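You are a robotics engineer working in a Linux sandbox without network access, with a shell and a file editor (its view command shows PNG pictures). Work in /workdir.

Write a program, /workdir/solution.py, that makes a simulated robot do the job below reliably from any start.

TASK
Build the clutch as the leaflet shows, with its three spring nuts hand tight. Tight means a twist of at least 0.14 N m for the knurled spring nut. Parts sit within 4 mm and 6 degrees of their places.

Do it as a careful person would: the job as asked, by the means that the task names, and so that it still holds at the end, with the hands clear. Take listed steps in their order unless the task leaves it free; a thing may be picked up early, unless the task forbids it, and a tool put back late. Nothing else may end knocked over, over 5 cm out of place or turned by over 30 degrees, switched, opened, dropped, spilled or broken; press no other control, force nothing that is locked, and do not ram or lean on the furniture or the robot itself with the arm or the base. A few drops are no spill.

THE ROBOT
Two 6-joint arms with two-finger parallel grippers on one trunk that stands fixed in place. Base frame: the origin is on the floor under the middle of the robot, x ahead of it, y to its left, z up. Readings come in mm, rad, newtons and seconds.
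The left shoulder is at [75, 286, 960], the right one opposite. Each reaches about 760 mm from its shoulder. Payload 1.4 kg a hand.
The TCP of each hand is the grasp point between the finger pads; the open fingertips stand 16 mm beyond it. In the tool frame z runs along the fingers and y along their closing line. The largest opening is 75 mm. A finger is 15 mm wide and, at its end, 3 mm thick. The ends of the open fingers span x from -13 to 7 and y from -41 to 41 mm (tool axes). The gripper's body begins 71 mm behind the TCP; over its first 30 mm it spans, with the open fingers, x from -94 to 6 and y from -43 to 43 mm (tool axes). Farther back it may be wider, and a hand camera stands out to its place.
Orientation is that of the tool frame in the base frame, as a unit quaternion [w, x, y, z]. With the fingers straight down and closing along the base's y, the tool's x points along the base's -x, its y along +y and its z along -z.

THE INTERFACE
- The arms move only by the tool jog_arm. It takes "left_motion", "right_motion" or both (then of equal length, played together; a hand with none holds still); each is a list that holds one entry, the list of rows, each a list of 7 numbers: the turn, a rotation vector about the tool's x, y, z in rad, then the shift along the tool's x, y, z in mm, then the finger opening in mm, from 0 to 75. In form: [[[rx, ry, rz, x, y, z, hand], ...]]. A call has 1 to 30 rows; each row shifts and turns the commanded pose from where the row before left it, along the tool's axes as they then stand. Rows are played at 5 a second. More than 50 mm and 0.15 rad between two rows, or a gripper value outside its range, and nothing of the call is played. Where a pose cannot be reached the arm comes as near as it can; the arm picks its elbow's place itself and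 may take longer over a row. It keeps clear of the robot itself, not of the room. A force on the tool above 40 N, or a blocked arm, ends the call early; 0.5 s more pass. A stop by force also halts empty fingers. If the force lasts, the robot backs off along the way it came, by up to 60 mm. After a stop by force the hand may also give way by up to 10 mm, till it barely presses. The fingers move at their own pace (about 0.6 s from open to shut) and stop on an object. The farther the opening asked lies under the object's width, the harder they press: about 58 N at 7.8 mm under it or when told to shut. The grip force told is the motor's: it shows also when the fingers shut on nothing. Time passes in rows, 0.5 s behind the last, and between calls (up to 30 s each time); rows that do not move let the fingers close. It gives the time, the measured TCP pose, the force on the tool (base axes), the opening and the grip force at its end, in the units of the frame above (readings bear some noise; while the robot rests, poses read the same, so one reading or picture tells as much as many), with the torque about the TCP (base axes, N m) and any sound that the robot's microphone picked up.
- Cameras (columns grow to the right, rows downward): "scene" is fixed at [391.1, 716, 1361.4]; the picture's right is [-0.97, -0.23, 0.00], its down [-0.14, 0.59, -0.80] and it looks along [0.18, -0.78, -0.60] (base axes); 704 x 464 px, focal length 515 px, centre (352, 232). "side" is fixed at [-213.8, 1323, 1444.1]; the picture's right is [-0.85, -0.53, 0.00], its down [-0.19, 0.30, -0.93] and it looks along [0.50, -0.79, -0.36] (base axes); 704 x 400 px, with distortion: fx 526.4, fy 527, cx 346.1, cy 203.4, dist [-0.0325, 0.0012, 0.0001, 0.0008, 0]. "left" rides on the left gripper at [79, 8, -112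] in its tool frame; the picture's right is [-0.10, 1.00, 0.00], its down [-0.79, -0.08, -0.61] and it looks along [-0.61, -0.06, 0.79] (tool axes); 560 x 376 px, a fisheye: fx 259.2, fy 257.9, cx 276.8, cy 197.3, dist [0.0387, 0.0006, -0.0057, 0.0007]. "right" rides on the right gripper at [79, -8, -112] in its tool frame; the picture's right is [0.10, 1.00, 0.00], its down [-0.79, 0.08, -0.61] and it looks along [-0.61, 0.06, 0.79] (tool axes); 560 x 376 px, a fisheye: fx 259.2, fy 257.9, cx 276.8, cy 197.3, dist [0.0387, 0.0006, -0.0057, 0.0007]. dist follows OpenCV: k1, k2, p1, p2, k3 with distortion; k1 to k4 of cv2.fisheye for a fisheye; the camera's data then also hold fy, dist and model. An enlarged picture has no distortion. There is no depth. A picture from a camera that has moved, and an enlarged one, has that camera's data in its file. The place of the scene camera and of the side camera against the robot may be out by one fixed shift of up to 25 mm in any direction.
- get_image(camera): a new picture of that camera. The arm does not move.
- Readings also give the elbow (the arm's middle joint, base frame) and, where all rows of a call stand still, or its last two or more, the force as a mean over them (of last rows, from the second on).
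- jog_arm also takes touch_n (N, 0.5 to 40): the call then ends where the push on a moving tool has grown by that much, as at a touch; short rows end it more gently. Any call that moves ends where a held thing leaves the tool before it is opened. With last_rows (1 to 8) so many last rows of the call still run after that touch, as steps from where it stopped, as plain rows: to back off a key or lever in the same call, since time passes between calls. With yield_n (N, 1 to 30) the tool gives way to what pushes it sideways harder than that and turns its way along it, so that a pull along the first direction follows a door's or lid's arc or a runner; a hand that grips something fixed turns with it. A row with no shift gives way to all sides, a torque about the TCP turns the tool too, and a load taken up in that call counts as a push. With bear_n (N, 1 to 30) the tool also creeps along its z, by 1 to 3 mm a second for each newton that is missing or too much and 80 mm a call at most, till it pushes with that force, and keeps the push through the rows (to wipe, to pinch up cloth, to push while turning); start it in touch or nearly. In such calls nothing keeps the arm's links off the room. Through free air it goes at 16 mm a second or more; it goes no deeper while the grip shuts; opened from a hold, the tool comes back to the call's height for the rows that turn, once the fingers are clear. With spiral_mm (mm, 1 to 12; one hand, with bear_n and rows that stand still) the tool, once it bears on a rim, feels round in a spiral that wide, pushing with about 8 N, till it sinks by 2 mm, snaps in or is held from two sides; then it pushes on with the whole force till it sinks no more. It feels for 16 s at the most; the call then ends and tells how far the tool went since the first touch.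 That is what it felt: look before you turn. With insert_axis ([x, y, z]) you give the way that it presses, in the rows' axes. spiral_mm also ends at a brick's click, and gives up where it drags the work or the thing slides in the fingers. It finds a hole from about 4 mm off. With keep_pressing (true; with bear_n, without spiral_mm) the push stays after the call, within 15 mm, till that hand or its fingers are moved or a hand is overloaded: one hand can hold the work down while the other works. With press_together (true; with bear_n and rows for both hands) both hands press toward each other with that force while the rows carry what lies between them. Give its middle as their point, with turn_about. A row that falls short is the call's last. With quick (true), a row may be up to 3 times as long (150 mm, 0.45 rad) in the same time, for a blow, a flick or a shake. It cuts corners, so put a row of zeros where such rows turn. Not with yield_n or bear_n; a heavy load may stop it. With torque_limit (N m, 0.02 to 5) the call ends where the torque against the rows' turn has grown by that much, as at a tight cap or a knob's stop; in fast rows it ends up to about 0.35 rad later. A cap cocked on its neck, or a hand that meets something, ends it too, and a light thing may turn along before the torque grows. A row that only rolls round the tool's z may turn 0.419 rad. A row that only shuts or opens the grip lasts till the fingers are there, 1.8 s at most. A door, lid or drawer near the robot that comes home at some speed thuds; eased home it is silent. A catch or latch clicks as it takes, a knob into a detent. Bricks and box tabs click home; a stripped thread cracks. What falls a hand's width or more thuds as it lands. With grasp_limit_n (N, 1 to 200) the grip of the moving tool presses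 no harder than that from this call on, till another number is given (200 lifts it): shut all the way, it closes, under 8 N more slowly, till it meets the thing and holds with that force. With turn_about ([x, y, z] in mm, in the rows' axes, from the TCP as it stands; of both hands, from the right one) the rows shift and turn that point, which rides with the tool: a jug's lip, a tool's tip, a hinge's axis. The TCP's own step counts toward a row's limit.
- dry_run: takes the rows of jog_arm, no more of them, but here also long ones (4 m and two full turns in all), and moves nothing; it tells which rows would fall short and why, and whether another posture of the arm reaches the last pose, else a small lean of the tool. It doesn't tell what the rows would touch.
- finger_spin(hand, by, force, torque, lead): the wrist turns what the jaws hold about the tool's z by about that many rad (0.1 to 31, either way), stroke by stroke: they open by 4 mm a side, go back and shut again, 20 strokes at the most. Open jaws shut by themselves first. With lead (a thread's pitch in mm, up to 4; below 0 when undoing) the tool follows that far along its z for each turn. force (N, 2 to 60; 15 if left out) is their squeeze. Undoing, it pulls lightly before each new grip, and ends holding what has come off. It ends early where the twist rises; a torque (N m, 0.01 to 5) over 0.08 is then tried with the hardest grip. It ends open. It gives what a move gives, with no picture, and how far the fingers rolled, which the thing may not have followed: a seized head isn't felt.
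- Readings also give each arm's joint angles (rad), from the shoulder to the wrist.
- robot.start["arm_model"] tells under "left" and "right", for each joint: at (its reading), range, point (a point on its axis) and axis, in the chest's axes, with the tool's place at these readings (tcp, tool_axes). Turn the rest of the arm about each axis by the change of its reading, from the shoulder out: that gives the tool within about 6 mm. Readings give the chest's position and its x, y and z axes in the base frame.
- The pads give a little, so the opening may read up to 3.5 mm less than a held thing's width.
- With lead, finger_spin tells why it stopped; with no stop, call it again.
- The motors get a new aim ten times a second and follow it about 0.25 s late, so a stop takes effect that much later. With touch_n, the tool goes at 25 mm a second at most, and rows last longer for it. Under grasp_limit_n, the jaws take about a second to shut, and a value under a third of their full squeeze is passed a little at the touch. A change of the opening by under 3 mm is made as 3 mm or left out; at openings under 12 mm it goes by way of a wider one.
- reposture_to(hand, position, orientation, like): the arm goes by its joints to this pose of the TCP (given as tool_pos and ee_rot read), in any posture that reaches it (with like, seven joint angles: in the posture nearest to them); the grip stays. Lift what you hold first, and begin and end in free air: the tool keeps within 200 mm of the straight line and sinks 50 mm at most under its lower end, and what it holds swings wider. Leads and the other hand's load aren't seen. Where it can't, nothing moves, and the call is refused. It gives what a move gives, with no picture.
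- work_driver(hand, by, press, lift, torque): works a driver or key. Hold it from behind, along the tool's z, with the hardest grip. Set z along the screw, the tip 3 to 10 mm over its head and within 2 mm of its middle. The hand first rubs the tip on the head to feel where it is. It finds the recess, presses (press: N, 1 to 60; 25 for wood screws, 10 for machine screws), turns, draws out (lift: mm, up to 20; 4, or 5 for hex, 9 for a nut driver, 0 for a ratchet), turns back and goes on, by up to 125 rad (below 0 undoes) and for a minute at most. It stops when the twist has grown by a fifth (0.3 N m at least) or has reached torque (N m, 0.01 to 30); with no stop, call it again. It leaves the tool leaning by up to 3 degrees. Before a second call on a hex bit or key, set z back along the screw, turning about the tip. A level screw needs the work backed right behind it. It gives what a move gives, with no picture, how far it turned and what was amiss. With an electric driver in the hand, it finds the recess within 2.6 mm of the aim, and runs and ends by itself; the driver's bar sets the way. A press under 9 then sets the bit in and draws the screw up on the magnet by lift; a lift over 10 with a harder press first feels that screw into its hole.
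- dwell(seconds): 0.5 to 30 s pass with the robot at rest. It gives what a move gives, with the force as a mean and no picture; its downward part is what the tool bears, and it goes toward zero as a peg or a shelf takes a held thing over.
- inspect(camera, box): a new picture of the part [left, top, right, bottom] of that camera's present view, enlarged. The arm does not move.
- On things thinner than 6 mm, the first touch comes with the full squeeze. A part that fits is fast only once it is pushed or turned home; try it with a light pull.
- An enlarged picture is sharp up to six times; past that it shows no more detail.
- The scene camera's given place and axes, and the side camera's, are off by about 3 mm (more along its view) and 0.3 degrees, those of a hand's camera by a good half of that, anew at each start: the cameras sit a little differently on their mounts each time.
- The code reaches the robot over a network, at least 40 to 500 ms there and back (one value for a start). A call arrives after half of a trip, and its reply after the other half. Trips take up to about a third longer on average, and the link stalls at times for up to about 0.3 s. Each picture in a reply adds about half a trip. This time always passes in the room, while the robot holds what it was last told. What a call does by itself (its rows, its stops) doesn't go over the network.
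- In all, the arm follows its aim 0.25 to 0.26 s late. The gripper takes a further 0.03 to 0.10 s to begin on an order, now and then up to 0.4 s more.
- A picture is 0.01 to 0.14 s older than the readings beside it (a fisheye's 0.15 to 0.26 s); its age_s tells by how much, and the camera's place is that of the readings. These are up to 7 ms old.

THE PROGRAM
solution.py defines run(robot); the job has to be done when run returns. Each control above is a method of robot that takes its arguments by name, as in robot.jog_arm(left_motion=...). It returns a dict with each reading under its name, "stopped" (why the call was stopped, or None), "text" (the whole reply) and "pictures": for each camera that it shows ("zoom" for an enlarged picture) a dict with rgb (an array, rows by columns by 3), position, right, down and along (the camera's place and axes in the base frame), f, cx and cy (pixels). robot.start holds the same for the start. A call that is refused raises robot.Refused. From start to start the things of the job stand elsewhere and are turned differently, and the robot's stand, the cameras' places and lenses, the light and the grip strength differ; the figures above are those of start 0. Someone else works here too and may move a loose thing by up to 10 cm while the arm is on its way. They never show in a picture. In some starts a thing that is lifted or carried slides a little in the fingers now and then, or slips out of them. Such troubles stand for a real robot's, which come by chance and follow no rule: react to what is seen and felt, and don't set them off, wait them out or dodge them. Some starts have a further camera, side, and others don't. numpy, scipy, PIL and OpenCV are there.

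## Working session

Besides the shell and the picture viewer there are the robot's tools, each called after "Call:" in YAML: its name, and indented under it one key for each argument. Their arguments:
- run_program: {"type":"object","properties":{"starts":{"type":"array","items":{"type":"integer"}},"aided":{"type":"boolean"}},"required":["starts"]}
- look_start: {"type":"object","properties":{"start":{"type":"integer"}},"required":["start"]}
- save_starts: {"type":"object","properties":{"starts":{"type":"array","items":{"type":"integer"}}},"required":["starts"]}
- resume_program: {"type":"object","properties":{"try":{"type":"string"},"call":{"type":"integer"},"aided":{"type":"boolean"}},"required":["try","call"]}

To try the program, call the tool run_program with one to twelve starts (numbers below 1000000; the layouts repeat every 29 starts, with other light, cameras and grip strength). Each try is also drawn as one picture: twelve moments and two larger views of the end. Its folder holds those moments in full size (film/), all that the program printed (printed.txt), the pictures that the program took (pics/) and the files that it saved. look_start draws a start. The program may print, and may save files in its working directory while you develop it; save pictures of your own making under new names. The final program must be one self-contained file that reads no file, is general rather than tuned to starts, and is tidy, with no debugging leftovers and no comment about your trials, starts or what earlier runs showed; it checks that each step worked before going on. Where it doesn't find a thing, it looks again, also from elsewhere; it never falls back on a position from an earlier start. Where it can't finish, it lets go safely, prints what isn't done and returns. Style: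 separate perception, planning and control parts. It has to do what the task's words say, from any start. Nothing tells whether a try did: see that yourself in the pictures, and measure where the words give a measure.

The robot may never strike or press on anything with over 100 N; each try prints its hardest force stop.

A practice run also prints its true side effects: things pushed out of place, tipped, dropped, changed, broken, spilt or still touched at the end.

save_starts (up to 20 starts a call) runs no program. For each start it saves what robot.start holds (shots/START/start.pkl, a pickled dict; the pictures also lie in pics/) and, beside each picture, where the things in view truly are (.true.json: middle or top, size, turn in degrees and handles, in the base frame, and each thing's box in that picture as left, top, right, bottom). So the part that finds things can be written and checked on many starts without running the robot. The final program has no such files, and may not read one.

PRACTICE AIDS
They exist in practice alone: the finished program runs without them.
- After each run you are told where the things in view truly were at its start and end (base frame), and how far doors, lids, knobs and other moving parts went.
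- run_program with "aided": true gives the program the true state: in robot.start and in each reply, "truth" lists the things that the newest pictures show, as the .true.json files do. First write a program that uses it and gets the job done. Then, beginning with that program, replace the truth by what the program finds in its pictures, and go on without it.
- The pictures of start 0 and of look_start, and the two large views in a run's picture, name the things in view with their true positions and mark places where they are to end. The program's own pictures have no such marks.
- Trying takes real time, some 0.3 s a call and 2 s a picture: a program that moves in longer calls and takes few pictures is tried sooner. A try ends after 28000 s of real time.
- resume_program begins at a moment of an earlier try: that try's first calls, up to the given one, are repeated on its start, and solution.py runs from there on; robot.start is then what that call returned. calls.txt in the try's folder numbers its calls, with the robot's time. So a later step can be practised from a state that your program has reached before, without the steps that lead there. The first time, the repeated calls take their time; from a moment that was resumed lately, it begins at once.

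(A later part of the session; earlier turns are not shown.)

```bash
cd /workdir && cat src/f_plan.py
```

```text
from e_world import *


# ======================================================================================
# PLANNING 1: where to look from
# ======================================================================================
CLEAR_Z = TABLE_Z + 125.0
ARMS_APART = 150.0


def tool_axes(azimuth, pitch):
    """Fingers that lean from straight down by pitch toward the azimuth, and close level."""
    return rot_z(azimuth) @ rot([0, -pitch, 0]) @ np.diag([-1.0, 1.0, -1.0])


def frames(p, R):
    T = np.zeros(np.broadcast_shapes(np.shape(p)[:-1], np.shape(R)[:-2]) + (4, 4))
    T[..., :3, :3], T[..., :3, 3], T[..., 3, 3] = R, p, 1.0
    return T


def lowest(poses, points):
    """The height of the lowest of some points that ride with each pose."""
    return (poses[..., 2, :3] @ points.T).min(-1) + poses[..., 2, 3]


def apart(first, second):
    return float(np.linalg.norm(first[:, None] - second, axis=2).min())


def sightline(bearing, elevation):
    return np.cos(elevation) * heading(bearing) + np.sin(elevation) * UP


def viewpoint(arm, target, radius, wished, distance, avoided=None):
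    """A tool pose above the work whose camera sees a disc from near a wished direction and distance."""
    turns = np.array([tool_axes(arm.azimuth_of(target) + a, p)
                      for a in rad(np.arange(-100, 101, 10)) for p in rad(np.arange(-32, 41, 8))])
    least = max(np.arctan(radius / distance), rad(10))
    rays = unit([(-np.tan(least + more), np.tan(aside), 1.0) for more in rad([0, 6, 12]) for aside in rad([0, -18, 18])])
    turn, ray, factor = (a.ravel() for a in np.meshgrid(range(len(turns)), range(len(rays)), [1, 1.12, 1.25, 1.45]))
    R, ray = turns[turn], rays[ray]
    poses = frames(target - np.einsum("nij,nj->ni", R, arm.mount[:3, 3] + distance * factor[:, None] * ray), R)
    q, margin = arm.postures(poses)
    cost = (np.arccos(np.clip(-np.einsum("nij,nj->ni", R, ray) @ wished, -1, 1)) + np.log(factor)
            + np.maximum(0.3 - margin, 0) + 0.2 * np.abs(ray[:, 1]) + 0.6 * np.abs(ray[:, 0] + 0.25)
            + 0.05 * np.abs(q[:, 5]) + 0.03 * np.abs(q - arm.q).max(1))
    usable = np.flatnonzero((margin > 0.12) & (lowest(poses, arm.outline) > CLEAR_Z))
    for i in usable[np.argsort(cost[usable])]:
        if avoided is None or apart(arm.kinematics.skeleton(q[i]), avoided) > ARMS_APART:
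            return poses[i]
    return None


# ======================================================================================
# PLANNING 2: how to hold a part, and how to get it from where it is to where it goes
# ======================================================================================
Grip = collections.namedtuple("Grip", "pose width cost")
Hold = collections.namedtuple("Hold", "cost tool part opening")
Move = collections.namedtuple("Move", "cost arm width pick place")
NO_HOLD = Hold(np.inf, None, None, None)


def axis_grips(height, pad, width, pitches, azimuths=(0,)):
    """Grips across the axis at a height, with a point of the pads (x, z) there."""
    turns = [tool_axes(rad(a), rad(p)) for a in azimuths for p in pitches]
    return [Grip(frame(height * UP - R @ [pad[0], 0.0, pad[1]], R), width, 0.0) for R in turns]


def ring_grips(radius, width, thickness, azimuth=0.0, cost=0.0):
    """Grips across a ring's width; the fingertips bite below it, and the pads' contact is centred on a radius."""
    grips = []
    outline = np.array([(FINGER_BACK, 0, FINGER_END), (FINGER_FRONT, 0, FINGER_END), (-26.0, 0, -10.8), (7.5, 0, -10.8)])
    for side, pitch, (bite, risk) in itertools.product((-1, 1), range(5, 61, 5), ((5.5, 0.0), (4.0, 0.6))):
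        ahead, _, up = (outline @ tool_axes(0.0, rad(pitch)).T).T
        level = up[0] + bite + thickness / 2
        contact = (np.interp(level, up[:3], ahead[:3]) + np.interp(level, up[::3], ahead[::3])) / 2
        facing = azimuth + side * np.pi / 2
        position = polar(radius, azimuth, thickness / 2 - level) - contact * heading(facing)
        grips.append(Grip(frame(position, tool_axes(facing, rad(pitch))), width, cost + risk))
    return grips


ANY_PITCH = range(-180, 180, 5)
GRIPS = {FRICTION: ring_grips(52.5, 19.0, 3.0) + ring_grips(49.7, 13.5, 3.0, rad(22.5), 0.3),
         STEEL: ring_grips(49.2, 13.0, 2.0),
         PRESSURE: axis_grips(22.0, (2.5, 12.0), 15.5, range(0, 66, 5), range(0, 120, 10)),
         LIFTER: axis_grips(17.0, (2.0, 10.5), 15.5, ANY_PITCH),
         CUP: axis_grips(21.3, (1.5, 9.0), 25.0, range(-115, 116, 5)) + axis_grips(8.0, (2.5, 12.0), 21.0, range(120, 241, 5)),
         SPRING: axis_grips(25.0, (2.5, 12.0), 15.5, range(-90, 91, 5)),
         NUT: axis_grips(9.0, (2.5, 12.0), 18.3, range(-90, 91, 5)) + axis_grips(4.1, (2.5, 12.0), 18.3, range(95, 266, 5))}
HIGHEST_DROP = {FRICTION: 34.0, STEEL: 32.0, LIFTER: 10.0, PRESSURE: 7.0, CUP: 15.0, SPRING: 14.0, NUT: 0.0}
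NUT_OPENING = 28.0
SAFE_LEAN = {CUP: 18.0, NUT: 30.0, SPRING: 7.0}


class Room:
    """What a hand has to keep clear of near a point."""

    def __init__(self, world, centre, but=None):
        near = [(shape, pose) for shape, pose in world.solids(but) if norm((pose[:3, 3] - centre)[:2]) < 220 + shape.radius]
        self.solids = [(shape, inv(pose), shape.bounds(pose)[:, 2].max(), shape.middle(pose)) for shape, pose in near]
        self.cloud = np.vstack([np.zeros((0, 3))] + [apply(pose, shape.cloud) for shape, pose in near])
        self.back = world.bench()[:, 0].max()

    def clearance(self, tool, opening):
        """The hand's least distance from anything, beyond the berths that its pieces want; 6 mm is plenty."""
        model = hand(round(opening))
        corners, berths = apply(tool, model.corners.reshape(-1, 3)), np.repeat(model.BERTHS, 8)
        low = corners[:, 2] - berths
        least = min(6.0, low.min() - TABLE_Z, self.back - corners[:, 0].max())
        for shape, back, top, middle in self.solids:
            near = (low < top + 6) & (np.linalg.norm(corners - middle, axis=1) < shape.radius + shape.height / 2 + 10)
            if near.any():
                least = min(least, (shape.distance(apply(back, corners[near])) - berths[near]).min())
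        if least < 0:
            return least
        points = apply(inv(tool), self.cloud[self.cloud[:, 2] > low.min() - 6])
        return min(least, model.clearance(points[(points[:, 2] < 22) & (np.abs(points[:, 1]) < 55)]))


def strain(arm, tools):
    """What tool poses cost an arm, which must also be able to rise from them; infinite if out of its reach."""
    bottom = lowest(tools, hand(30).corners.reshape(-1, 3))
    q, margin = arm.postures(tools)
    raised = frames(tools[..., :3, 3] + np.maximum(CLEAR_Z + 20 - bottom, 0)[..., None] * UP, tools[..., :3, :3])
    margin = np.minimum(margin, arm.postures(raised)[1] + 0.03)
    pitch = np.arccos(np.clip(-tools[..., 2, 2], -1, 1))
    cost = 4 * np.maximum(0.25 - margin, 0) + 0.1 * np.abs(q[..., 5]) + 0.5 * np.maximum(pitch - rad(25), 0)
    return np.where((margin > 0.055) & (bottom > TABLE_Z - 35), cost, np.inf)


class Site:
    """The ways for an arm to hold a shape at one pose, with each of some grips.

    The part may be let go up to a drop above the pose, or leaning. The hand also has to clear a sweep about the vertical."""

    def __init__(self, arm, room, shape, pose, grips, spares, drop=0.0, leans=(0.0,), sweep=()):
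        self.room, self.grips, self.spares, self.drop, self.sweep, self.pivot = room, grips, spares, drop, sweep, pose[:3, 3]
        held = np.array([grip.pose for grip in grips])[:, None]
        tools = np.concatenate([self.leaning(pose @ shape.turns @ held, rad(lean), shape.radius) for lean in leans], 1)
        self.tools, self.known = tools, {}
        self.costs = np.max([strain(arm, turned(np.eye(4), a * UP, self.pivot) @ tools) for a in (0.0, *sweep)], 0)
        self.costs += np.repeat(np.abs(leans) / (np.abs(leans).max() + 1e-9), len(shape.turns))

    def leaning(self, tools, angle, radius):
        """Tool poses turned about their closing line through the part's foot, which stays clear of the floor."""
        R = Rotation.from_rotvec(angle * tools[..., :3, 1].reshape(-1, 3)).as_matrix().reshape(tools.shape[:2] + (3, 3))
        return frames(self.pivot + radius * abs(np.sin(angle)) * UP - R @ self.pivot, R) @ tools

    def clearance(self, tool, opening, width):
        least = self.room.clearance(tool, opening)
        others = [turned(tool, a * UP, self.pivot) for a in self.sweep] + [shifted(tool, h * UP) for h in (8, 20)]
        for other, gap in [(tool, width)] + [(other, opening) for other in others]:
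            least = min(least, self.room.clearance(other, gap)) if least > 0 else least
        return least

    def best(self, k):
        """The best hold with grip k."""
        if k not in self.known:
            grip, best, found = self.grips[k], NO_HOLD, 0
            for i in np.argsort(self.costs[k]):
                if self.costs[k, i] >= best.cost or found >= 6:
                    break
                hold = min((self.fitted(grip, self.tools[k, i], self.costs[k, i], spare) for spare in self.spares),
                           key=lambda other: other.cost)
                best, found = min(best, hold, key=lambda other: other.cost), found + (hold is not NO_HOLD)
            self.known[k] = best
        return self.known[k]

    def fitted(self, grip, tool, cost, spare):
        """A hold at the height, up to the allowed drop, that best trades the drop against the hand's room."""
        best, rise, opening = NO_HOLD, 0.0, grip.width + spare
        while True:
            raised = shifted(tool, rise * UP)
            clear = self.clearance(raised, opening, grip.width)
            total = cost + 0.06 * rise + 0.35 * max(2.5 - clear, 0) + 0.08 * (max(self.spares) - spare)
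            if clear > 0.3 and total < best.cost:
                best = Hold(total, raised, raised @ inv(grip.pose), opening)
            if clear > 2.3 or rise >= self.drop:
                return best
            rise = min(rise + max(2.0 - clear, 0.8), self.drop)


class Planner:
    def __init__(self, arms, world):
        self.arms, self.world = list(arms), world

    def pick_site(self, arm, thing, pose):
        room = Room(self.world, pose[:3, 3], but=thing)
        return Site(arm, room, thing.shape, pose, GRIPS[thing.shape], (13.0, 8.0))

    def seat_site(self, arm, thing, seat, grips):
        pose, shape = self.world.basket @ seat, thing.shape
        return Site(arm, Room(self.world, pose[:3, 3], but=thing), shape, pose, grips, (7.0,), HIGHEST_DROP[shape],
                    sweep=rad([-20.0, -40.0]) if shape is NUT else ())

    def rest_site(self, arm, thing, pose, grips):
        lean = SAFE_LEAN.get(thing.shape, 0.0) * (tilt_of(pose) < 0.1)
        return Site(arm, Room(self.world, pose[:3, 3], but=thing), thing.shape, pose, grips, (8.0,), 3.0,
                    lean * np.array([0, -0.5, 0.5, -1, 1]) if lean else (0.0,))

    @staticmethod
    def link(arm, source, target):
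        """The best move between two sites, or None."""
        own = np.array([grip.cost for grip in source.grips])
        bounds, best, found = own + source.costs.min(1) + target.costs.min(1), None, 0
        for k in np.argsort(bounds):
            if bounds[k] >= (best.cost if best else np.inf) or found >= 8:
                break
            if source.best(k) is not NO_HOLD and target.best(k) is not NO_HOLD:
                cost, found = own[k] + source.best(k).cost + target.best(k).cost, found + 1
                if not best or cost < best.cost:
                    best = Move(cost, arm, source.grips[k].width, source.best(k), target.best(k))
        return best

    def picks(self, thing, pose):
        sites = [(arm, self.pick_site(arm, thing, way)) for arm in self.arms for way in thing.shape.ways_up(pose)]
        return [(arm, site) for arm, site in sites if np.isfinite(site.costs).any()]

    def cheapest(self, picks, target):
        """The best move from any of some pick sites to the site that a function gives for an arm."""
        targets = {arm: target(arm) for arm in {arm for arm, _ in picks}}
        moves = (self.link(arm, site, targets[arm]) for arm, site in picks)
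        return min(filter(None, moves), key=lambda move: move.cost, default=None)

    def to_seat(self, thing, picks, seat):
        return self.cheapest(picks, lambda arm: self.seat_site(arm, thing, seat, GRIPS[thing.shape]))

    def to_rest(self, thing, picks, pose):
        return self.cheapest(picks, lambda arm: self.rest_site(arm, thing, pose, GRIPS[thing.shape]))

    def free_spots(self, thing):
        """Places to put a thing down: a plate on free rails, a small part on flat ground near either arm or both."""
        world, others = self.world, self.world.solids(but=thing)
        trays = [(shape, pose) for shape, pose in others if isinstance(shape, Tray)]
        if thing.shape in PLATES:
            rests = np.vstack([apply(pose, shape.rests) for shape, pose in trays])
            parts = [(shape, pose) for shape, pose in others if shape not in world.fixtures]
            return [p for p in rests if all(norm((p - shape.middle(pose))[:2]) > 70 + shape.radius for shape, pose in parts)]
        grid = list(itertools.product(range(-165, 126, 12), range(-165, 166, 12), [0]))
        points = np.vstack([apply(pose, grid) for _, pose in trays])
        points[:, 2] = [world.floor(p) for p in points]
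        cloud = np.vstack([apply(pose, shape.cloud) for shape, pose in others])
        room = cKDTree(cloud[:, :2]).query(points[:, :2])[0]
        points, room = points[(room > 19) & (points[:, 2] < TRAY_Z + 1)], room[(room > 19) & (points[:, 2] < TRAY_Z + 1)]
        reach = np.array([np.linalg.norm((points - arm.kinematics.base)[:, :2], axis=1) for arm in self.arms])
        own = np.argmin([norm((thing.middle - arm.kinematics.base)[:2]) for arm in self.arms])
        spots = []
        for cost, count in ((np.abs(reach[own] - 400), 3), (reach.max(0), 2), (np.abs(reach[1 - own] - 400), 1)):
            cost = cost - 3 * np.minimum(room, 35)
            for _ in range(count):
                spots.append(points[cost.argmin()])
                cost = cost + 1000 * (np.linalg.norm(points - spots[-1], axis=1) < 45)
        return spots

    def standing(self, thing):
        return [frame(spot) for spot in self.free_spots(thing)]

    def lying(self, thing):
        """Poses in which a small part would lie on the free spots, the ones across the arms' reach first."""
        shape, poses = thing.shape, []
        for aside, spot in itertools.product(rad([90, -90, 60, -60, 120, -120, 30, -30, 150, -150, 0, 180]), self.free_spots(thing)[:2]):
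            arm = min(self.arms, key=lambda arm: norm((spot - arm.kinematics.base)[:2]))
            pose = frame(R=rot_z(arm.azimuth_of(spot) + aside) @ rot([0, rad(LYING[shape]), 0]))
            poses.append(shifted(pose, spot - [*shape.middle(pose)[:2], lowest(pose, shape.cloud)]))
        return poses

    def next_move(self, thing, seat):
        """The move that seats a thing, or else one that puts it down in a better way; and that resting pose."""
        picks = self.picks(thing, thing.pose)
        direct = self.to_seat(thing, picks, seat)
        if direct or not picks:
            return direct, None
        handy = [pose for pose in self.standing(thing) if self.to_seat(thing, self.picks(thing, pose), seat)]
        for pose in handy:
            move = self.to_rest(thing, picks, pose)
            if move:
                return move, pose
        fallback = None, None
        for pose in self.lying(thing) if thing.shape in LYING else []:
            move = self.to_rest(thing, picks, pose)
            if move:
                later = self.picks(thing, pose)
                if any(self.to_rest(thing, later, upright) for upright in handy[:3]):
                    return move, pose
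                fallback = fallback if fallback[0] else (move, pose)
        return fallback

    def placing(self, arm, thing, width, seat=None, rest=None):
        """The best hold for letting go of the held thing, as it now sits in the hand, at a seat or a resting pose."""
        grips = [Grip(inv(self.world.estimator.local("part")), width, 0.0)]
        site = self.seat_site(arm, thing, seat, grips) if rest is None else self.rest_site(arm, thing, rest, grips)
        return None if site.best(0) is NO_HOLD else site.best(0)

    def seat(self, shape):
        """Where the next part of a shape goes, in the basket's frame; a nut is first set on its stud's end."""
        built = self.world.built
        stack = FLOOR + sum(other.height for other, _ in built if other in (FRICTION, STEEL))
        if shape in PLATES or shape is LIFTER:
            return frame((FLOOR if shape is LIFTER else stack) * UP)
        plate = next(pose for other, pose in built if other is PRESSURE)
        stud = next(stud for stud in STUDS if all(other is not shape or norm(pose[:2, 3] - stud[:2]) > 10 for other, pose in built))
        guides = [pose[:3, 3] for other, pose in built if other is CUP] if shape is SPRING else apply(plate, STUDS)
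        guide = min(guides, key=lambda point: norm((point - stud)[:2]))
        share, height = {CUP: (0.6, CUP_SEAT), SPRING: (1.0, CUP_SEAT + 1.5), NUT: (0.0, NUT_START)}[shape]
        return frame([*(stud + share * (guide - stud))[:2], height])

    def strokes(self, nut, widest=rad(90)):
        """The arm, its grip at the start of a clockwise stroke and the angle of the stroke that turns a nut best."""
        pose = frame([*nut.pose[:2, 3], TABLE_Z + NUT_SEAT])
        room, step, best = Room(self.world, pose[:3, 3], but=nut), rad(5), (-np.inf, None, None, 0.0)
        for arm, pitch in itertools.product(self.arms, range(5, 71, 5)):
            azimuths = deg(arm.azimuth_of(pose[:3, 3])) + np.arange(70, -71, -5)
            grips = np.array([grip.pose for grip in axis_grips(7.5, (1.5, 10.0), 18.3, [pitch], azimuths)])
            costs, run = strain(arm, pose @ grips), []
            for i in range(len(grips)):
                free = costs[i] < 1.1 and room.clearance(pose @ grips[i], NUT_OPENING) > 2.0
                run = (run + [i])[-int(widest / step) - 1:] if free else []
                worth = step * len(run) - 0.5 * costs[run].max(initial=0.0)
                if len(run) > 4 and worth > best[0]:
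                    best = worth, arm, grips[run[0]], step * (len(run) - 1)
        return best[1:]
```

```bash
cd /workdir && cat src/g_control.py src/h_look.py
```

```text
from f_plan import *


# ======================================================================================
# CONTROL 1: moving an arm by true poses, and taking pictures
# ======================================================================================
class Trouble(Exception):
    """A step did not work; the job looks again and tries anew."""


class Lost(Trouble):
    """A part is no longer where it was; it is likely to be near a place."""

    def __init__(self, message, place):
        super().__init__(message)
        self.place = place


class Arm:
    SAG = 7.0

    def __init__(self, rig, name, kinematics):
        self.rig, self.name, self.kinematics, self.estimator = rig, name, kinematics, rig.estimator
        self.read = None
        self.note(rig.robot.start)
        self.command, self.opening, self.in_step = self.read, min(self.gap, 75.0), True
        self.lens = View(name, rig.robot.start["pictures"][name])
        self.mount = inv(self.read) @ self.lens.read_pose
        self.load, self.load_gap, self.hang = None, 0.0, 0.0

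    def note(self, reply):
        """Take in the readings; the joint angles are made to agree with the finer pose reading."""
        name, before = self.name, self.read
        q = np.array(reply[name + "_joint angles"])[MOVING_JOINTS]
        position = np.array(reply[name + "_tool_pos"])
        stated = Rotation.from_quat(np.roll(reply[name + "_ee_rot"], -1)).as_matrix()
        T, J = self.kinematics.jacobian(q)
        weight = np.r_[[1 / 0.1] * 3, [1 / 0.0007] * 3]
        A = np.vstack([J * weight[:, None], np.eye(6) / 0.0007])
        q = q + np.linalg.lstsq(A, np.r_[weight * offset(frame(position, stated), T), np.zeros(6)], rcond=None)[0]
        read = frame(position, self.kinematics.forward(q)[:3, :3])
        if before is not None and not np.array_equal(q, self.q):
            moved = offset(read, before)
            self.estimator.travelled(name, norm(moved[:3]) + 200 * norm(moved[3:]), q - self.q)
        self.q, self.read, self.gap = q, read, reply[name + "_finger_gap"]

    @property
    def pose(self):
        return self.estimator.tool(self.name, self.q, self.read)

    @property
    def camera(self):
        return self.pose @ self.estimator.mount(self.name, self.mount)

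    @property
    def other(self):
        return next(arm for arm in self.rig.arms.values() if arm is not self)

    @property
    def skeleton(self):
        return self.kinematics.skeleton(self.q)

    @property
    def outline(self):
        """The outermost points of the hand and of what it holds, in the tool's frame."""
        corners = hand(round(self.gap)).corners.reshape(-1, 3)
        return np.vstack([corners, self.load.bounds(self.estimator.local("part"))]) if self.load else corners

    def azimuth_of(self, point):
        away = np.asarray(point) - self.kinematics.base
        return float(np.arctan2(away[1], away[0]))

    def postures(self, poses):
        """Roughly, the joint readings for true tool poses, and how far they are from the limits of reach."""
        x = self.estimator.state(self.name)
        poses = poses @ inv(nudged(np.eye(4), x[ArmErrors.TOOL]))
        poses[..., :3, 3] -= x[ArmErrors.BASE][:3]
        q, spare = self.kinematics.solve(poses)
        q = q - self.estimator.errors[self.name].slack(x, q)
        return q, self.kinematics.margin(q, spare)

    def reading_for(self, pose):
        """The reading at which the tool truly has a pose."""
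        read = pose
        for _ in range(4):
            read = read @ inv(self.estimator.tool(self.name, self.kinematics.solve(read)[0], read)) @ pose
        return read

    def play(self, commands, openings=None, **options):
        """Send commanded poses, in the frame of the readings, as rows; tell why they were cut short, if so."""
        openings = [self.opening] * len(commands) if openings is None else openings
        for first in range(0, len(commands), 30):
            rows, last = [], self.command
            for pose, opening in zip(commands[first:first + 30], openings[first:first + 30]):
                step = inv(last) @ pose
                rows.append([*map(float, rotvec(step[:3, :3])), *map(float, step[:3, 3]), float(opening)])
                last = pose
            reply = self.rig.call("jog_arm", **{self.name + "_motion": [rows]}, **options)
            self.command, self.opening = last, rows[-1][6]
            reason = reply["stopped"] or next((key for key in reply if "out of reach" in key), None)
            if reason:
                self.command, self.in_step = shifted(self.read, self.SAG * UP), False
            if self.load and self.gap < self.load_gap - 4.0:
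                self.load = None
                raise Lost(f"a part slipped out of the {self.name} hand", self.pose[:3, 3])
            if reason:
                return reason
        return None

    def resume(self):
        """After a call was cut short, tie the commanded pose to the present one again."""
        if not self.in_step:
            goal = shifted(self.read, self.SAG * UP)
            try:
                self.rig.call("reposture_to", hand=self.name, position=goal[:3, 3].tolist(),
                              orientation=np.roll(Rotation.from_matrix(goal[:3, :3]).as_quat(), 1).tolist(),
                              like=np.insert(self.q, 2, 0.0).tolist())
                self.command, self.in_step = goal, True
            except self.rig.robot.Refused as refusal:
                log("resume refused", refusal)  # DEV
                pass

    @staticmethod
    def straight(start, goal, step, turn=0.1):
        way = offset(goal, start)
        count = int(max(1, np.ceil(norm(way[:3]) / step), np.ceil(norm(way[3:]) / turn)))
        return [nudged(start, way * (i + 1) / count) for i in range(count)]

    def swing_over(self, start, goal, step):
        """Commands along an eased line in joint space, lifted where the hand or its load would dip."""
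        q = self.kinematics.solve(np.array([start, goal]))[0]
        outline = self.outline
        for count in itertools.count(2):
            t = np.linspace(0, 1, count + 1)
            postures = q[0] + np.outer(t - np.sin(2 * np.pi * t) / (8 * np.pi), q[1] - q[0])
            poses = [start, *map(self.kinematics.forward, postures[1:-1]), goal]
            hops = np.array([offset(b, a) for a, b in zip(poses, poses[1:])])
            if np.linalg.norm(hops[:, :3], axis=1).max() < step and np.linalg.norm(hops[:, 3:], axis=1).max() < 0.11:
                break
        heights = [lowest(self.estimator.tool(self.name, *pair), outline) for pair in zip(postures, poses)]
        level = min(heights[0], heights[-1], CLEAR_Z + self.SAG)
        return [shifted(pose, max(level - height, 0) * UP) for pose, height in zip(poses[1:], heights[1:])], postures

    def travel(self, goal, opening=None):
        """Rise clear of the work, swing over and come down to a true pose."""
        for _ in range(3):
            rise, drop = (max(CLEAR_Z - lowest(pose, self.outline), 0.0) for pose in (self.pose, goal))
            if rise > 10:
                self.play(self.straight(self.command, shifted(self.command, (rise + 5) * UP), 15.0))
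            self.resume()
            over = shifted(self.reading_for(shifted(goal, drop * UP)), self.SAG * UP)
            commands, postures = self.swing_over(self.command, over, 25.0 if self.load else 35.0)
            if min(apart(self.kinematics.skeleton(q), self.other.skeleton) for q in postures) < ARMS_APART - 25:
                self.other.park()
            if drop:
                commands += self.straight(over, shifted(self.reading_for(goal), self.SAG * UP), 15.0)
            commands += commands[-1:] * 2
            if not self.play(commands, None if opening is None else [opening] * len(commands)):
                log("travel", self.name, "lag", fmt(offset(self.read, self.command)), "r %.0f" % norm((self.read[:3, 3] - self.kinematics.base)[:2]))  # DEV
                self.hang = self.read[2, 3] - self.command[2, 3]
                return
        raise Trouble(f"the {self.name} arm did not get to its goal")

    def park(self):
        spot = frame([*(self.kinematics.base[:2] + [250, 0]), TABLE_Z + 250], tool_axes(0.0, 0.0))
        if norm(offset(spot, self.pose)) > 45:
            self.travel(spot)

    def shift(self, step, pace=10.0, **options):
        """Move by a step (a shift, or a shift and a turn) from the present command."""
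        commands = self.straight(self.command, nudged(self.command, np.r_[step, np.zeros(6 - len(step))]), pace)
        return self.play(commands + commands[-1:], **options)

    def set_opening(self, opening, **options):
        return self.play([self.command] * 2, [opening] * 2, **options)

    @property
    def pressing(self):
        """How much farther (mm) the command lies below the tool than when it came down through free air."""
        return self.read[2, 3] - self.command[2, 3] - self.hang

    def miss(self, goal, point):
        """What a point of the tool still has to shift, and the tool to turn, to reach a goal pose."""
        pose = self.pose
        return np.r_[apply(goal, point) - apply(pose, point), offset(goal, pose)[3:]]

    def correct(self, step, point):
        """Shift and turn the command about a point of the tool, never far from where the tool is."""
        wanted = turned(shifted(self.command, step[:3]), step[3:], apply(self.command, point) + step[:3])
        resting = shifted(self.read, self.SAG * UP)
        limit = np.r_[[9.0] * 2, 16.0, [rad(6)] * 3] + np.abs(step) * (norm(step[:3]) > 8)
        commands = self.straight(self.command, nudged(resting, np.clip(offset(wanted, resting), -limit, limit)), 6.0, 0.05)
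        if self.play(commands + commands[-1:]):
            raise Trouble(f"the {self.name} arm was stopped")

    def settle(self, goal, point, across, upright, turn_deg, tries=8):
        """Correct the command until the tool rests at a goal pose, within some tolerances; tell if it does."""
        trace = []  # DEV
        for attempt in range(tries + 1):
            miss = self.miss(goal, point)
            trace.append(fmt(miss))  # DEV
            close = norm(miss[:2]) < across and abs(miss[2]) < upright and norm(miss[3:]) < rad(turn_deg)
            if close or attempt == tries:
                log("  settle", attempt, trace[0], "->", trace[-1], "press %.1f" % self.pressing, "" if close else "UNSETTLED")  # DEV
                return close
            miss[2] *= abs(miss[2]) > 0.6 * upright
            self.correct(0.8 * miss, point)

    def lower(self, goal, point, pace=3.0, most=7.0):
        """Come straight down to a goal pose, pressing no farther than most; tell the height that is left."""
        trace = []  # DEV
        for _ in range(40):
            miss = self.miss(goal, point)
            trace.append("%.1f,%.1f,%.1f/%.0f" % (*miss[:3], self.pressing))  # DEV
            if miss[2] > -0.7 or self.pressing > most:
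                break
            step = miss * np.r_[[0.7 if norm(miss[:2]) > 0.3 else 0.0] * 2, 1.0, [0.5] * 3]
            step[2] = max(step[2], -pace)
            self.correct(step, point)
        log("  lower", " ".join(trace), "turn", np.round(deg(miss[3:]), 1))  # DEV
        return -miss[2]


class Rig:
    """The robot with its two arms, its cameras and what has been learnt about them."""

    def __init__(self, robot):
        self.robot = robot
        start = robot.start
        chest = frame(start["chest position"], Rotation.from_matrix(np.array(start["chest axes"]).T).as_matrix())
        kinematics = {name: Kinematics(start["arm_model"][name], chest) for name in ("left", "right")}
        self.estimator = Estimator(kinematics)
        self.arms = {name: Arm(self, name, k) for name, k in kinematics.items()}
        self.fixed = {name: View(name, picture) for name, picture in start["pictures"].items()
                      if name not in self.arms}

    def call(self, tool, **arguments):
        reply = getattr(self.robot, tool)(**arguments)
        replied(tool, reply)  # DEV
        for arm in self.arms.values():
            arm.note(reply)
        return reply

    def register(self, view):
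        if view.camera in self.arms:
            arm = self.arms[view.camera]
            view.q, view.mount, view.read_tool = arm.q, arm.mount, arm.read
        view.pose = self.estimator.camera(view)
        view.blockers = [(hand(round(arm.gap)), arm.pose) for arm in self.arms.values()]
        return view

    def picture(self, camera):
        CALLS[0] += 1  # DEV
        return self.register(View(camera, self.robot.get_image(camera=camera)["pictures"][camera]))

    def zoom(self, camera, points, padding=8.0):
        """An enlarged picture that holds the points with some padding (mm), or None if they are out of view."""
        if camera in self.arms:
            lens, pose = self.arms[camera].lens, self.arms[camera].camera
        else:
            lens = self.fixed[camera]
            pose = self.estimator.camera(lens)
        points = np.atleast_2d(points)
        pixels = lens.project(points, pose)
        pad = padding * lens.focal[0] / np.linalg.norm(points - pose[:3, 3], axis=1).min()
        low, high = np.maximum(pixels.min(0) - pad, 0), np.minimum(pixels.max(0) + pad, lens.size)
        if (high - low).min() < 8:
            return None
        box = [int(low[0]), int(low[1]), int(np.ceil(high[0])), int(np.ceil(high[1]))]
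        CALLS[0] += 1  # DEV
        return self.register(View(camera, self.robot.inspect(camera=camera, box=box)["pictures"]["zoom"]))

    def calibrate_mount(self, arm):
        """Learn how a hand's camera sits from where its own fingers show."""
        fingers = Fingers(arm.gap)
        view = self.register(arm.lens)
        for _ in range(2):
            view.blockers = []
            H = self.estimator.sighting(view, lambda x: self.estimator.tool(arm.name, arm.q, arm.read, x), ())
            fit = locate(view, fingers, arm.pose, H @ self.estimator.P @ H.T + spread(0.3, 0.05))
            if fit.quality > 0.55:
                self.estimator.see_fingers(view, fit)
            log("mount", arm.name, fit.quality, fmt(self.estimator.state(arm.name)[ArmErrors.MOUNT]))  # DEV
            view = view is arm.lens and self.zoom(arm.name, apply(arm.pose, fingers.edges(arm.mount[:3, 3])[0]), 3.0)
from g_control import *


# ======================================================================================
# CONTROL 2: going to look
# ======================================================================================
BENCH = np.array([600.0, 0.0, TABLE_Z]), (220, 300)
TRAY_ASIDE = 255.0


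def disc(centre, radius, heights=(0.0,)):
    return np.array([centre + polar(radius, a, z) for a in np.arange(12) * np.pi / 6 for z in heights])


class Scout:
    def __init__(self, rig, world):
        self.rig, self.world = rig, world

    def look_from(self, arm, target, radius, distance, elevation_deg=90.0, aside_deg=0.0):
        """Bring a hand's camera over a target, or toward the arm's own base and aside from there."""
        wished = sightline(arm.azimuth_of(target) + np.pi + rad(aside_deg), rad(elevation_deg))
        pose = viewpoint(arm, target, radius, wished, distance)
        if pose is None:
            raise Trouble(f"the {arm.name} hand has no place to look from")
        arm.travel(pose)

    def basket_view(self, camera, padding=6.0):
        return self.rig.zoom(camera, disc(self.world.basket[:3, 3], 68, (35, 95)), padding)

    def find_basket(self):
        for camera in ("scene", "right", "left", "side"):
            if camera in self.rig.arms:
                self.look_from(self.rig.arms[camera], BENCH[0], 200, 400, 65)
            elif camera not in self.rig.fixed:
                continue
            for guess in scan(self.rig.picture(camera), BASKET, *BENCH, rad(np.arange(0, 90, 10)), count=4):
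                view = self.rig.zoom(camera, disc(guess[:3, 3], 110, (0, 90)), 5)
                if view is not None:
                    guess = scan(view, BASKET, guess[:3, 3], (24, 24), rad(np.arange(0, 90, 3)), count=1)[0]
                    if self.world.discover(view, BASKET, [turned(guess, i * np.pi / 2 * UP) for i in range(4)], 0.45):
                        return
        raise Trouble("the basket was not found")

    def calibrate(self, arm):
        """Learn an arm's errors from the basket, seen from several sides."""
        seen = 0
        for distance, elevation, aside in ((330, 65, 0), (260, 50, 40), (250, 45, -35), (300, 75, 0), (280, 55, 15)):
            self.look_from(arm, self.world.basket[:3, 3] + 50 * UP, 80, distance, elevation, aside)
            seen += self.world.sight(self.basket_view(arm.name, 8 if seen else 45), BASKET)
            if seen == 3:
                return
        raise Trouble(f"the {arm.name} hand does not see the basket")

    def find_tray(self, tray, arm):
        centre = self.world.basket[:3, 3] + [0, TRAY_ASIDE * np.sign(arm.kinematics.base[1]), 0]
        for distance, aside in ((400, 0), (450, 30), (450, -30)):
            self.look_from(arm, centre - [20, 0, 0], 185, distance, 90 - abs(aside), 3 * aside)
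            view = self.rig.zoom(arm.name, disc(centre, 215), 0)
            guesses = scan(view, tray, centre, (90, 90), rad(np.arange(-15, 16, 2.5)), count=2)
            if self.world.discover(view, tray, guesses, 0.4):
                return view
        raise Trouble(f"the {tray.name} was not found")

    def examine(self, arm, centre, radius):
        """Bring the map up to date around a centre; what is new in a wide view is identified in a close one."""
        world, view = self.world, self.rig.zoom(arm.name, disc(centre, radius + 20), 0)
        if view is None:
            return
        for tray in set(world.fixtures) - {BASKET}:
            if norm((self.rig.estimator.pose(tray.name)[:3, 3] - centre)[:2]) < radius + 120:
                world.sight(view, tray)
        keep(f"{CALLS[0]:03d}_wide", view, solids=[(s.name, p) for s, p in world.solids()], centre=centre, radius=radius)  # DEV
        world.recheck(view)
        for shape in world.missing(PLATES):
            guesses = scan(view, shape, np.r_[centre[:2], TRAY_Z + 9], (radius, radius), np.arange(0, shape.period, rad(15)), 6)
            failures = 0
            for point in (guess[:3, 3] for guess in guesses):
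                free = all(norm(point[:2] - pose[:2, 3]) > 80 for s, pose in world.solids() if s in (*PLATES, BASKET))
                if free and failures < 1 and world.missing([shape]) and view.shows(disc(point, 56), 0.7):
                    failures += not self.identify(identify_plate, arm, point, 80, world.missing(PLATES))
        tried = []
        while len(tried) < 16:
            patches = [(point, world.missing(kinds)) for point, kinds in Contrast(view, world).patches()
                       if world.missing(kinds) and view.shows(disc(point, 15)) and all(norm(point - p) > 6 for p in tried)]
            if not patches:
                break
            point, kinds = patches[0]
            tried.append(point)
            self.identify(identify_small, arm, point, 36, kinds)

    def identify(self, method, arm, point, radius, shapes):
        view = self.rig.zoom(arm.name, disc(point, radius), 0)
        if view is not None:
            keep(f"{CALLS[0]:03d}_{method.__name__}", view, solids=[(s.name, p) for s, p in self.world.solids()], point=point, shapes=[s.name for s in shapes])  # DEV
            score, thing = method(self.world, view, point, shapes)
            log(snap(method.__name__, view, [(thing.shape, thing.pose)] if thing else []), method.__name__, score, thing and thing.shape.name, thing and fpose(thing.pose))  # DEV
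            if score > 0.45:
                self.world.loose.append(thing)
                return True
        return False

    def nearest_arm(self, point):
        return min(self.rig.arms.values(), key=lambda arm: norm((point - arm.kinematics.base)[:2]))

    def survey(self):
        """Find the basket and the trays, get to know both arms, and map the parts."""
        for arm in self.rig.arms.values():
            self.rig.calibrate_mount(arm)
        self.find_basket()
        for tray, arm in zip((PLATE_TRAY, PARTS_TRAY), (self.rig.arms["left"], self.rig.arms["right"])):
            arm.other.park()
            self.calibrate(arm)
            self.find_tray(tray, arm)
            self.examine(arm, self.rig.estimator.pose(tray.name)[:3, 3], 170)
        self.search(set(LEAFLET), rounds=1)

    def search(self, shapes, near=None, rounds=2):
        """Look over the bench, first near a point if there is one, until no piece of some shapes is missing."""
        world = self.world
        parts, plates = (self.rig.estimator.pose(tray.name) for tray in (PARTS_TRAY, PLATE_TRAY))
        stations = [*apply(parts, [(-100, 90, 0), (-100, -80, 0), (-130, 230, 0), (70, 90, 0), (70, -80, 0)]),
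                    *apply(plates, [(-100, -90, 0), (-100, 80, 0), (70, -90, 0), (70, 80, 0)]), world.basket[:3, 3]]
        if near is not None:
            spot = np.r_[near[:2], TABLE_Z]
            stations = [spot] + sorted(stations, key=lambda station: norm(station - spot))
        for elevation, aside in ((90, 0), (60, 70), (60, -70))[:rounds]:
            for station in stations:
                if not world.missing(shapes):
                    return
                log("search", [s.name for s in world.missing(shapes)], np.round(station))  # DEV
                arm = self.nearest_arm(station)
                self.look_from(arm, station, 125, 310, elevation, aside)
                if norm(station - world.basket[:3, 3]) < 220:
                    world.sight(self.basket_view(arm.name), BASKET)
                self.examine(arm, station, 130)

    def part_view(self, camera, padding=9.0):
        return self.rig.zoom(camera, self.world.followed.shape.bounds(self.world.part), padding)

    def study(self, thing):
        """Look closely at a thing and its neighbours, and from more sides if it does not stand level."""
        world, arm, middle = self.world, self.nearest_arm(thing.middle), thing.middle
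        world.unfollow()
        self.look_from(arm, middle, 60 + thing.shape.radius, 250, 80)
        self.examine(arm, np.r_[middle[:2], TABLE_Z], 60 + thing.shape.radius)
        if thing not in world.loose:
            raise Lost(f"the {thing.shape.name} is no longer where it was", middle)
        world.follow(thing)
        seen = world.sight(self.part_view(arm.name), thing)
        for aside in (-60, 60) if world.rest_height(thing) is None or not seen else ():
            self.look_from(arm, middle, 20 + thing.shape.radius, 190, 50, aside)
            self.sight_fixtures(arm, middle)
            seen |= world.sight(self.part_view(arm.name), thing)
        if not seen:
            world.forget(thing)
            raise Lost(f"the {thing.shape.name} is not what it seemed", middle)
        thing.pose = world.part

    def sight_fixtures(self, arm, point):
        """Tie a hand's camera to the trays near a point."""
        view = self.rig.zoom(arm.name, disc(np.r_[point[:2], TABLE_Z], 120), 0)
        for tray in (PARTS_TRAY, PLATE_TRAY):
            if norm((self.rig.estimator.pose(tray.name)[:3, 3] - point)[:2]) < 230:
                self.world.sight(view, tray)

    def post_witness(self, arm, tools):
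        """Have the other hand's camera watch the basket, clear of an arm that will take some tool poses."""
        witness, target = arm.other, self.world.basket[:3, 3] + 75 * UP
        postures = np.vstack([arm.q, arm.postures(np.array(tools))[0]])
        postures = np.vstack([np.linspace(a, b, 4) for a, b in zip(postures, postures[1:])])
        avoided = np.vstack([arm.kinematics.skeleton(q) for q in postures])
        watching = norm(witness.camera[:3, 3] - target) < 430 and self.rig.register(witness.lens).shows(disc(target, 65))
        if not watching or apart(witness.skeleton, avoided) < ARMS_APART - 10:
            wished = sightline(np.sign(witness.kinematics.base[1]) * rad(100), rad(38))
            pose = viewpoint(witness, target, 75, wished, 290, avoided)
            witness.park() if pose is None else witness.travel(pose)

    def watch(self, arm, cameras=()):
        """Sight the basket and the followed part from an arm's own camera and from others; count where it was seen."""
        world, thing, seen = self.world, self.world.followed, 0
        for camera in (arm.name, *cameras):
            lens = self.rig.register(self.rig.arms[camera].lens if camera in self.rig.arms else self.rig.fixed[camera])
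            if camera != arm.name and len(lens.outline(thing.shape, world.part, world.solids(but=thing))[0]) < 50:
                continue
            view = self.rig.zoom(camera, np.vstack([disc(world.basket[:3, 3], 68, (35, 95)), thing.shape.bounds(world.part)]), 5)
            if world.sight(view, BASKET):
                close_up = camera == arm.name and thing.shape not in PLATES
                seen += world.sight(self.part_view(camera) if close_up else view, thing)
        return seen

    def find_seated(self, arm, thing, guesses):
        """The pose near one of some guesses (in the basket's frame) at which a part that was let go shows best."""
        world = self.world
        world.forget(thing)
        self.look_from(arm, world.basket[:3, 3] + 60 * UP, 75, 215, 60)
        views = [view for view in map(self.basket_view, self.rig.arms) if world.sight(view, BASKET)]
        for view in views:
            view.pose = self.rig.estimator.camera(view)
        keep(f"seated{len(world.built)}_{CALLS[0]}", views[0], others=[(v.camera, cv2.imencode('.png', v.rgb)[1], v.pose, v.focal, v.centre) for v in views[1:]], shape=thing.shape.name, guesses=guesses, basket=world.basket, solids=[(s.name, p) for s, p in world.solids()])  # DEV
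        covariance = spread([1.5, 1.5, 2.0], [2.5, 2.5, 90 if thing.shape is SPRING else 2.0])
        fits = [refine(views, thing.shape, world.basket @ guess, world.basket @ guess, covariance, world.solids(), WIDE)
                for guess in guesses]
        best = max(fits, key=lambda fit: fit.score)
        log("seated", [snap("seated", v, [(thing.shape, best.pose)], blockers=world.solids()) for v in views], " ".join("%.2f(%.0f,t%.0f)" % (f.quality, f.pose[2, 3] - TABLE_Z, deg(tilt_of(f.pose))) for f in fits), fpose(inv(world.basket) @ best.pose))  # DEV
        return inv(world.basket) @ best.pose if best.quality > 0.4 else None
```

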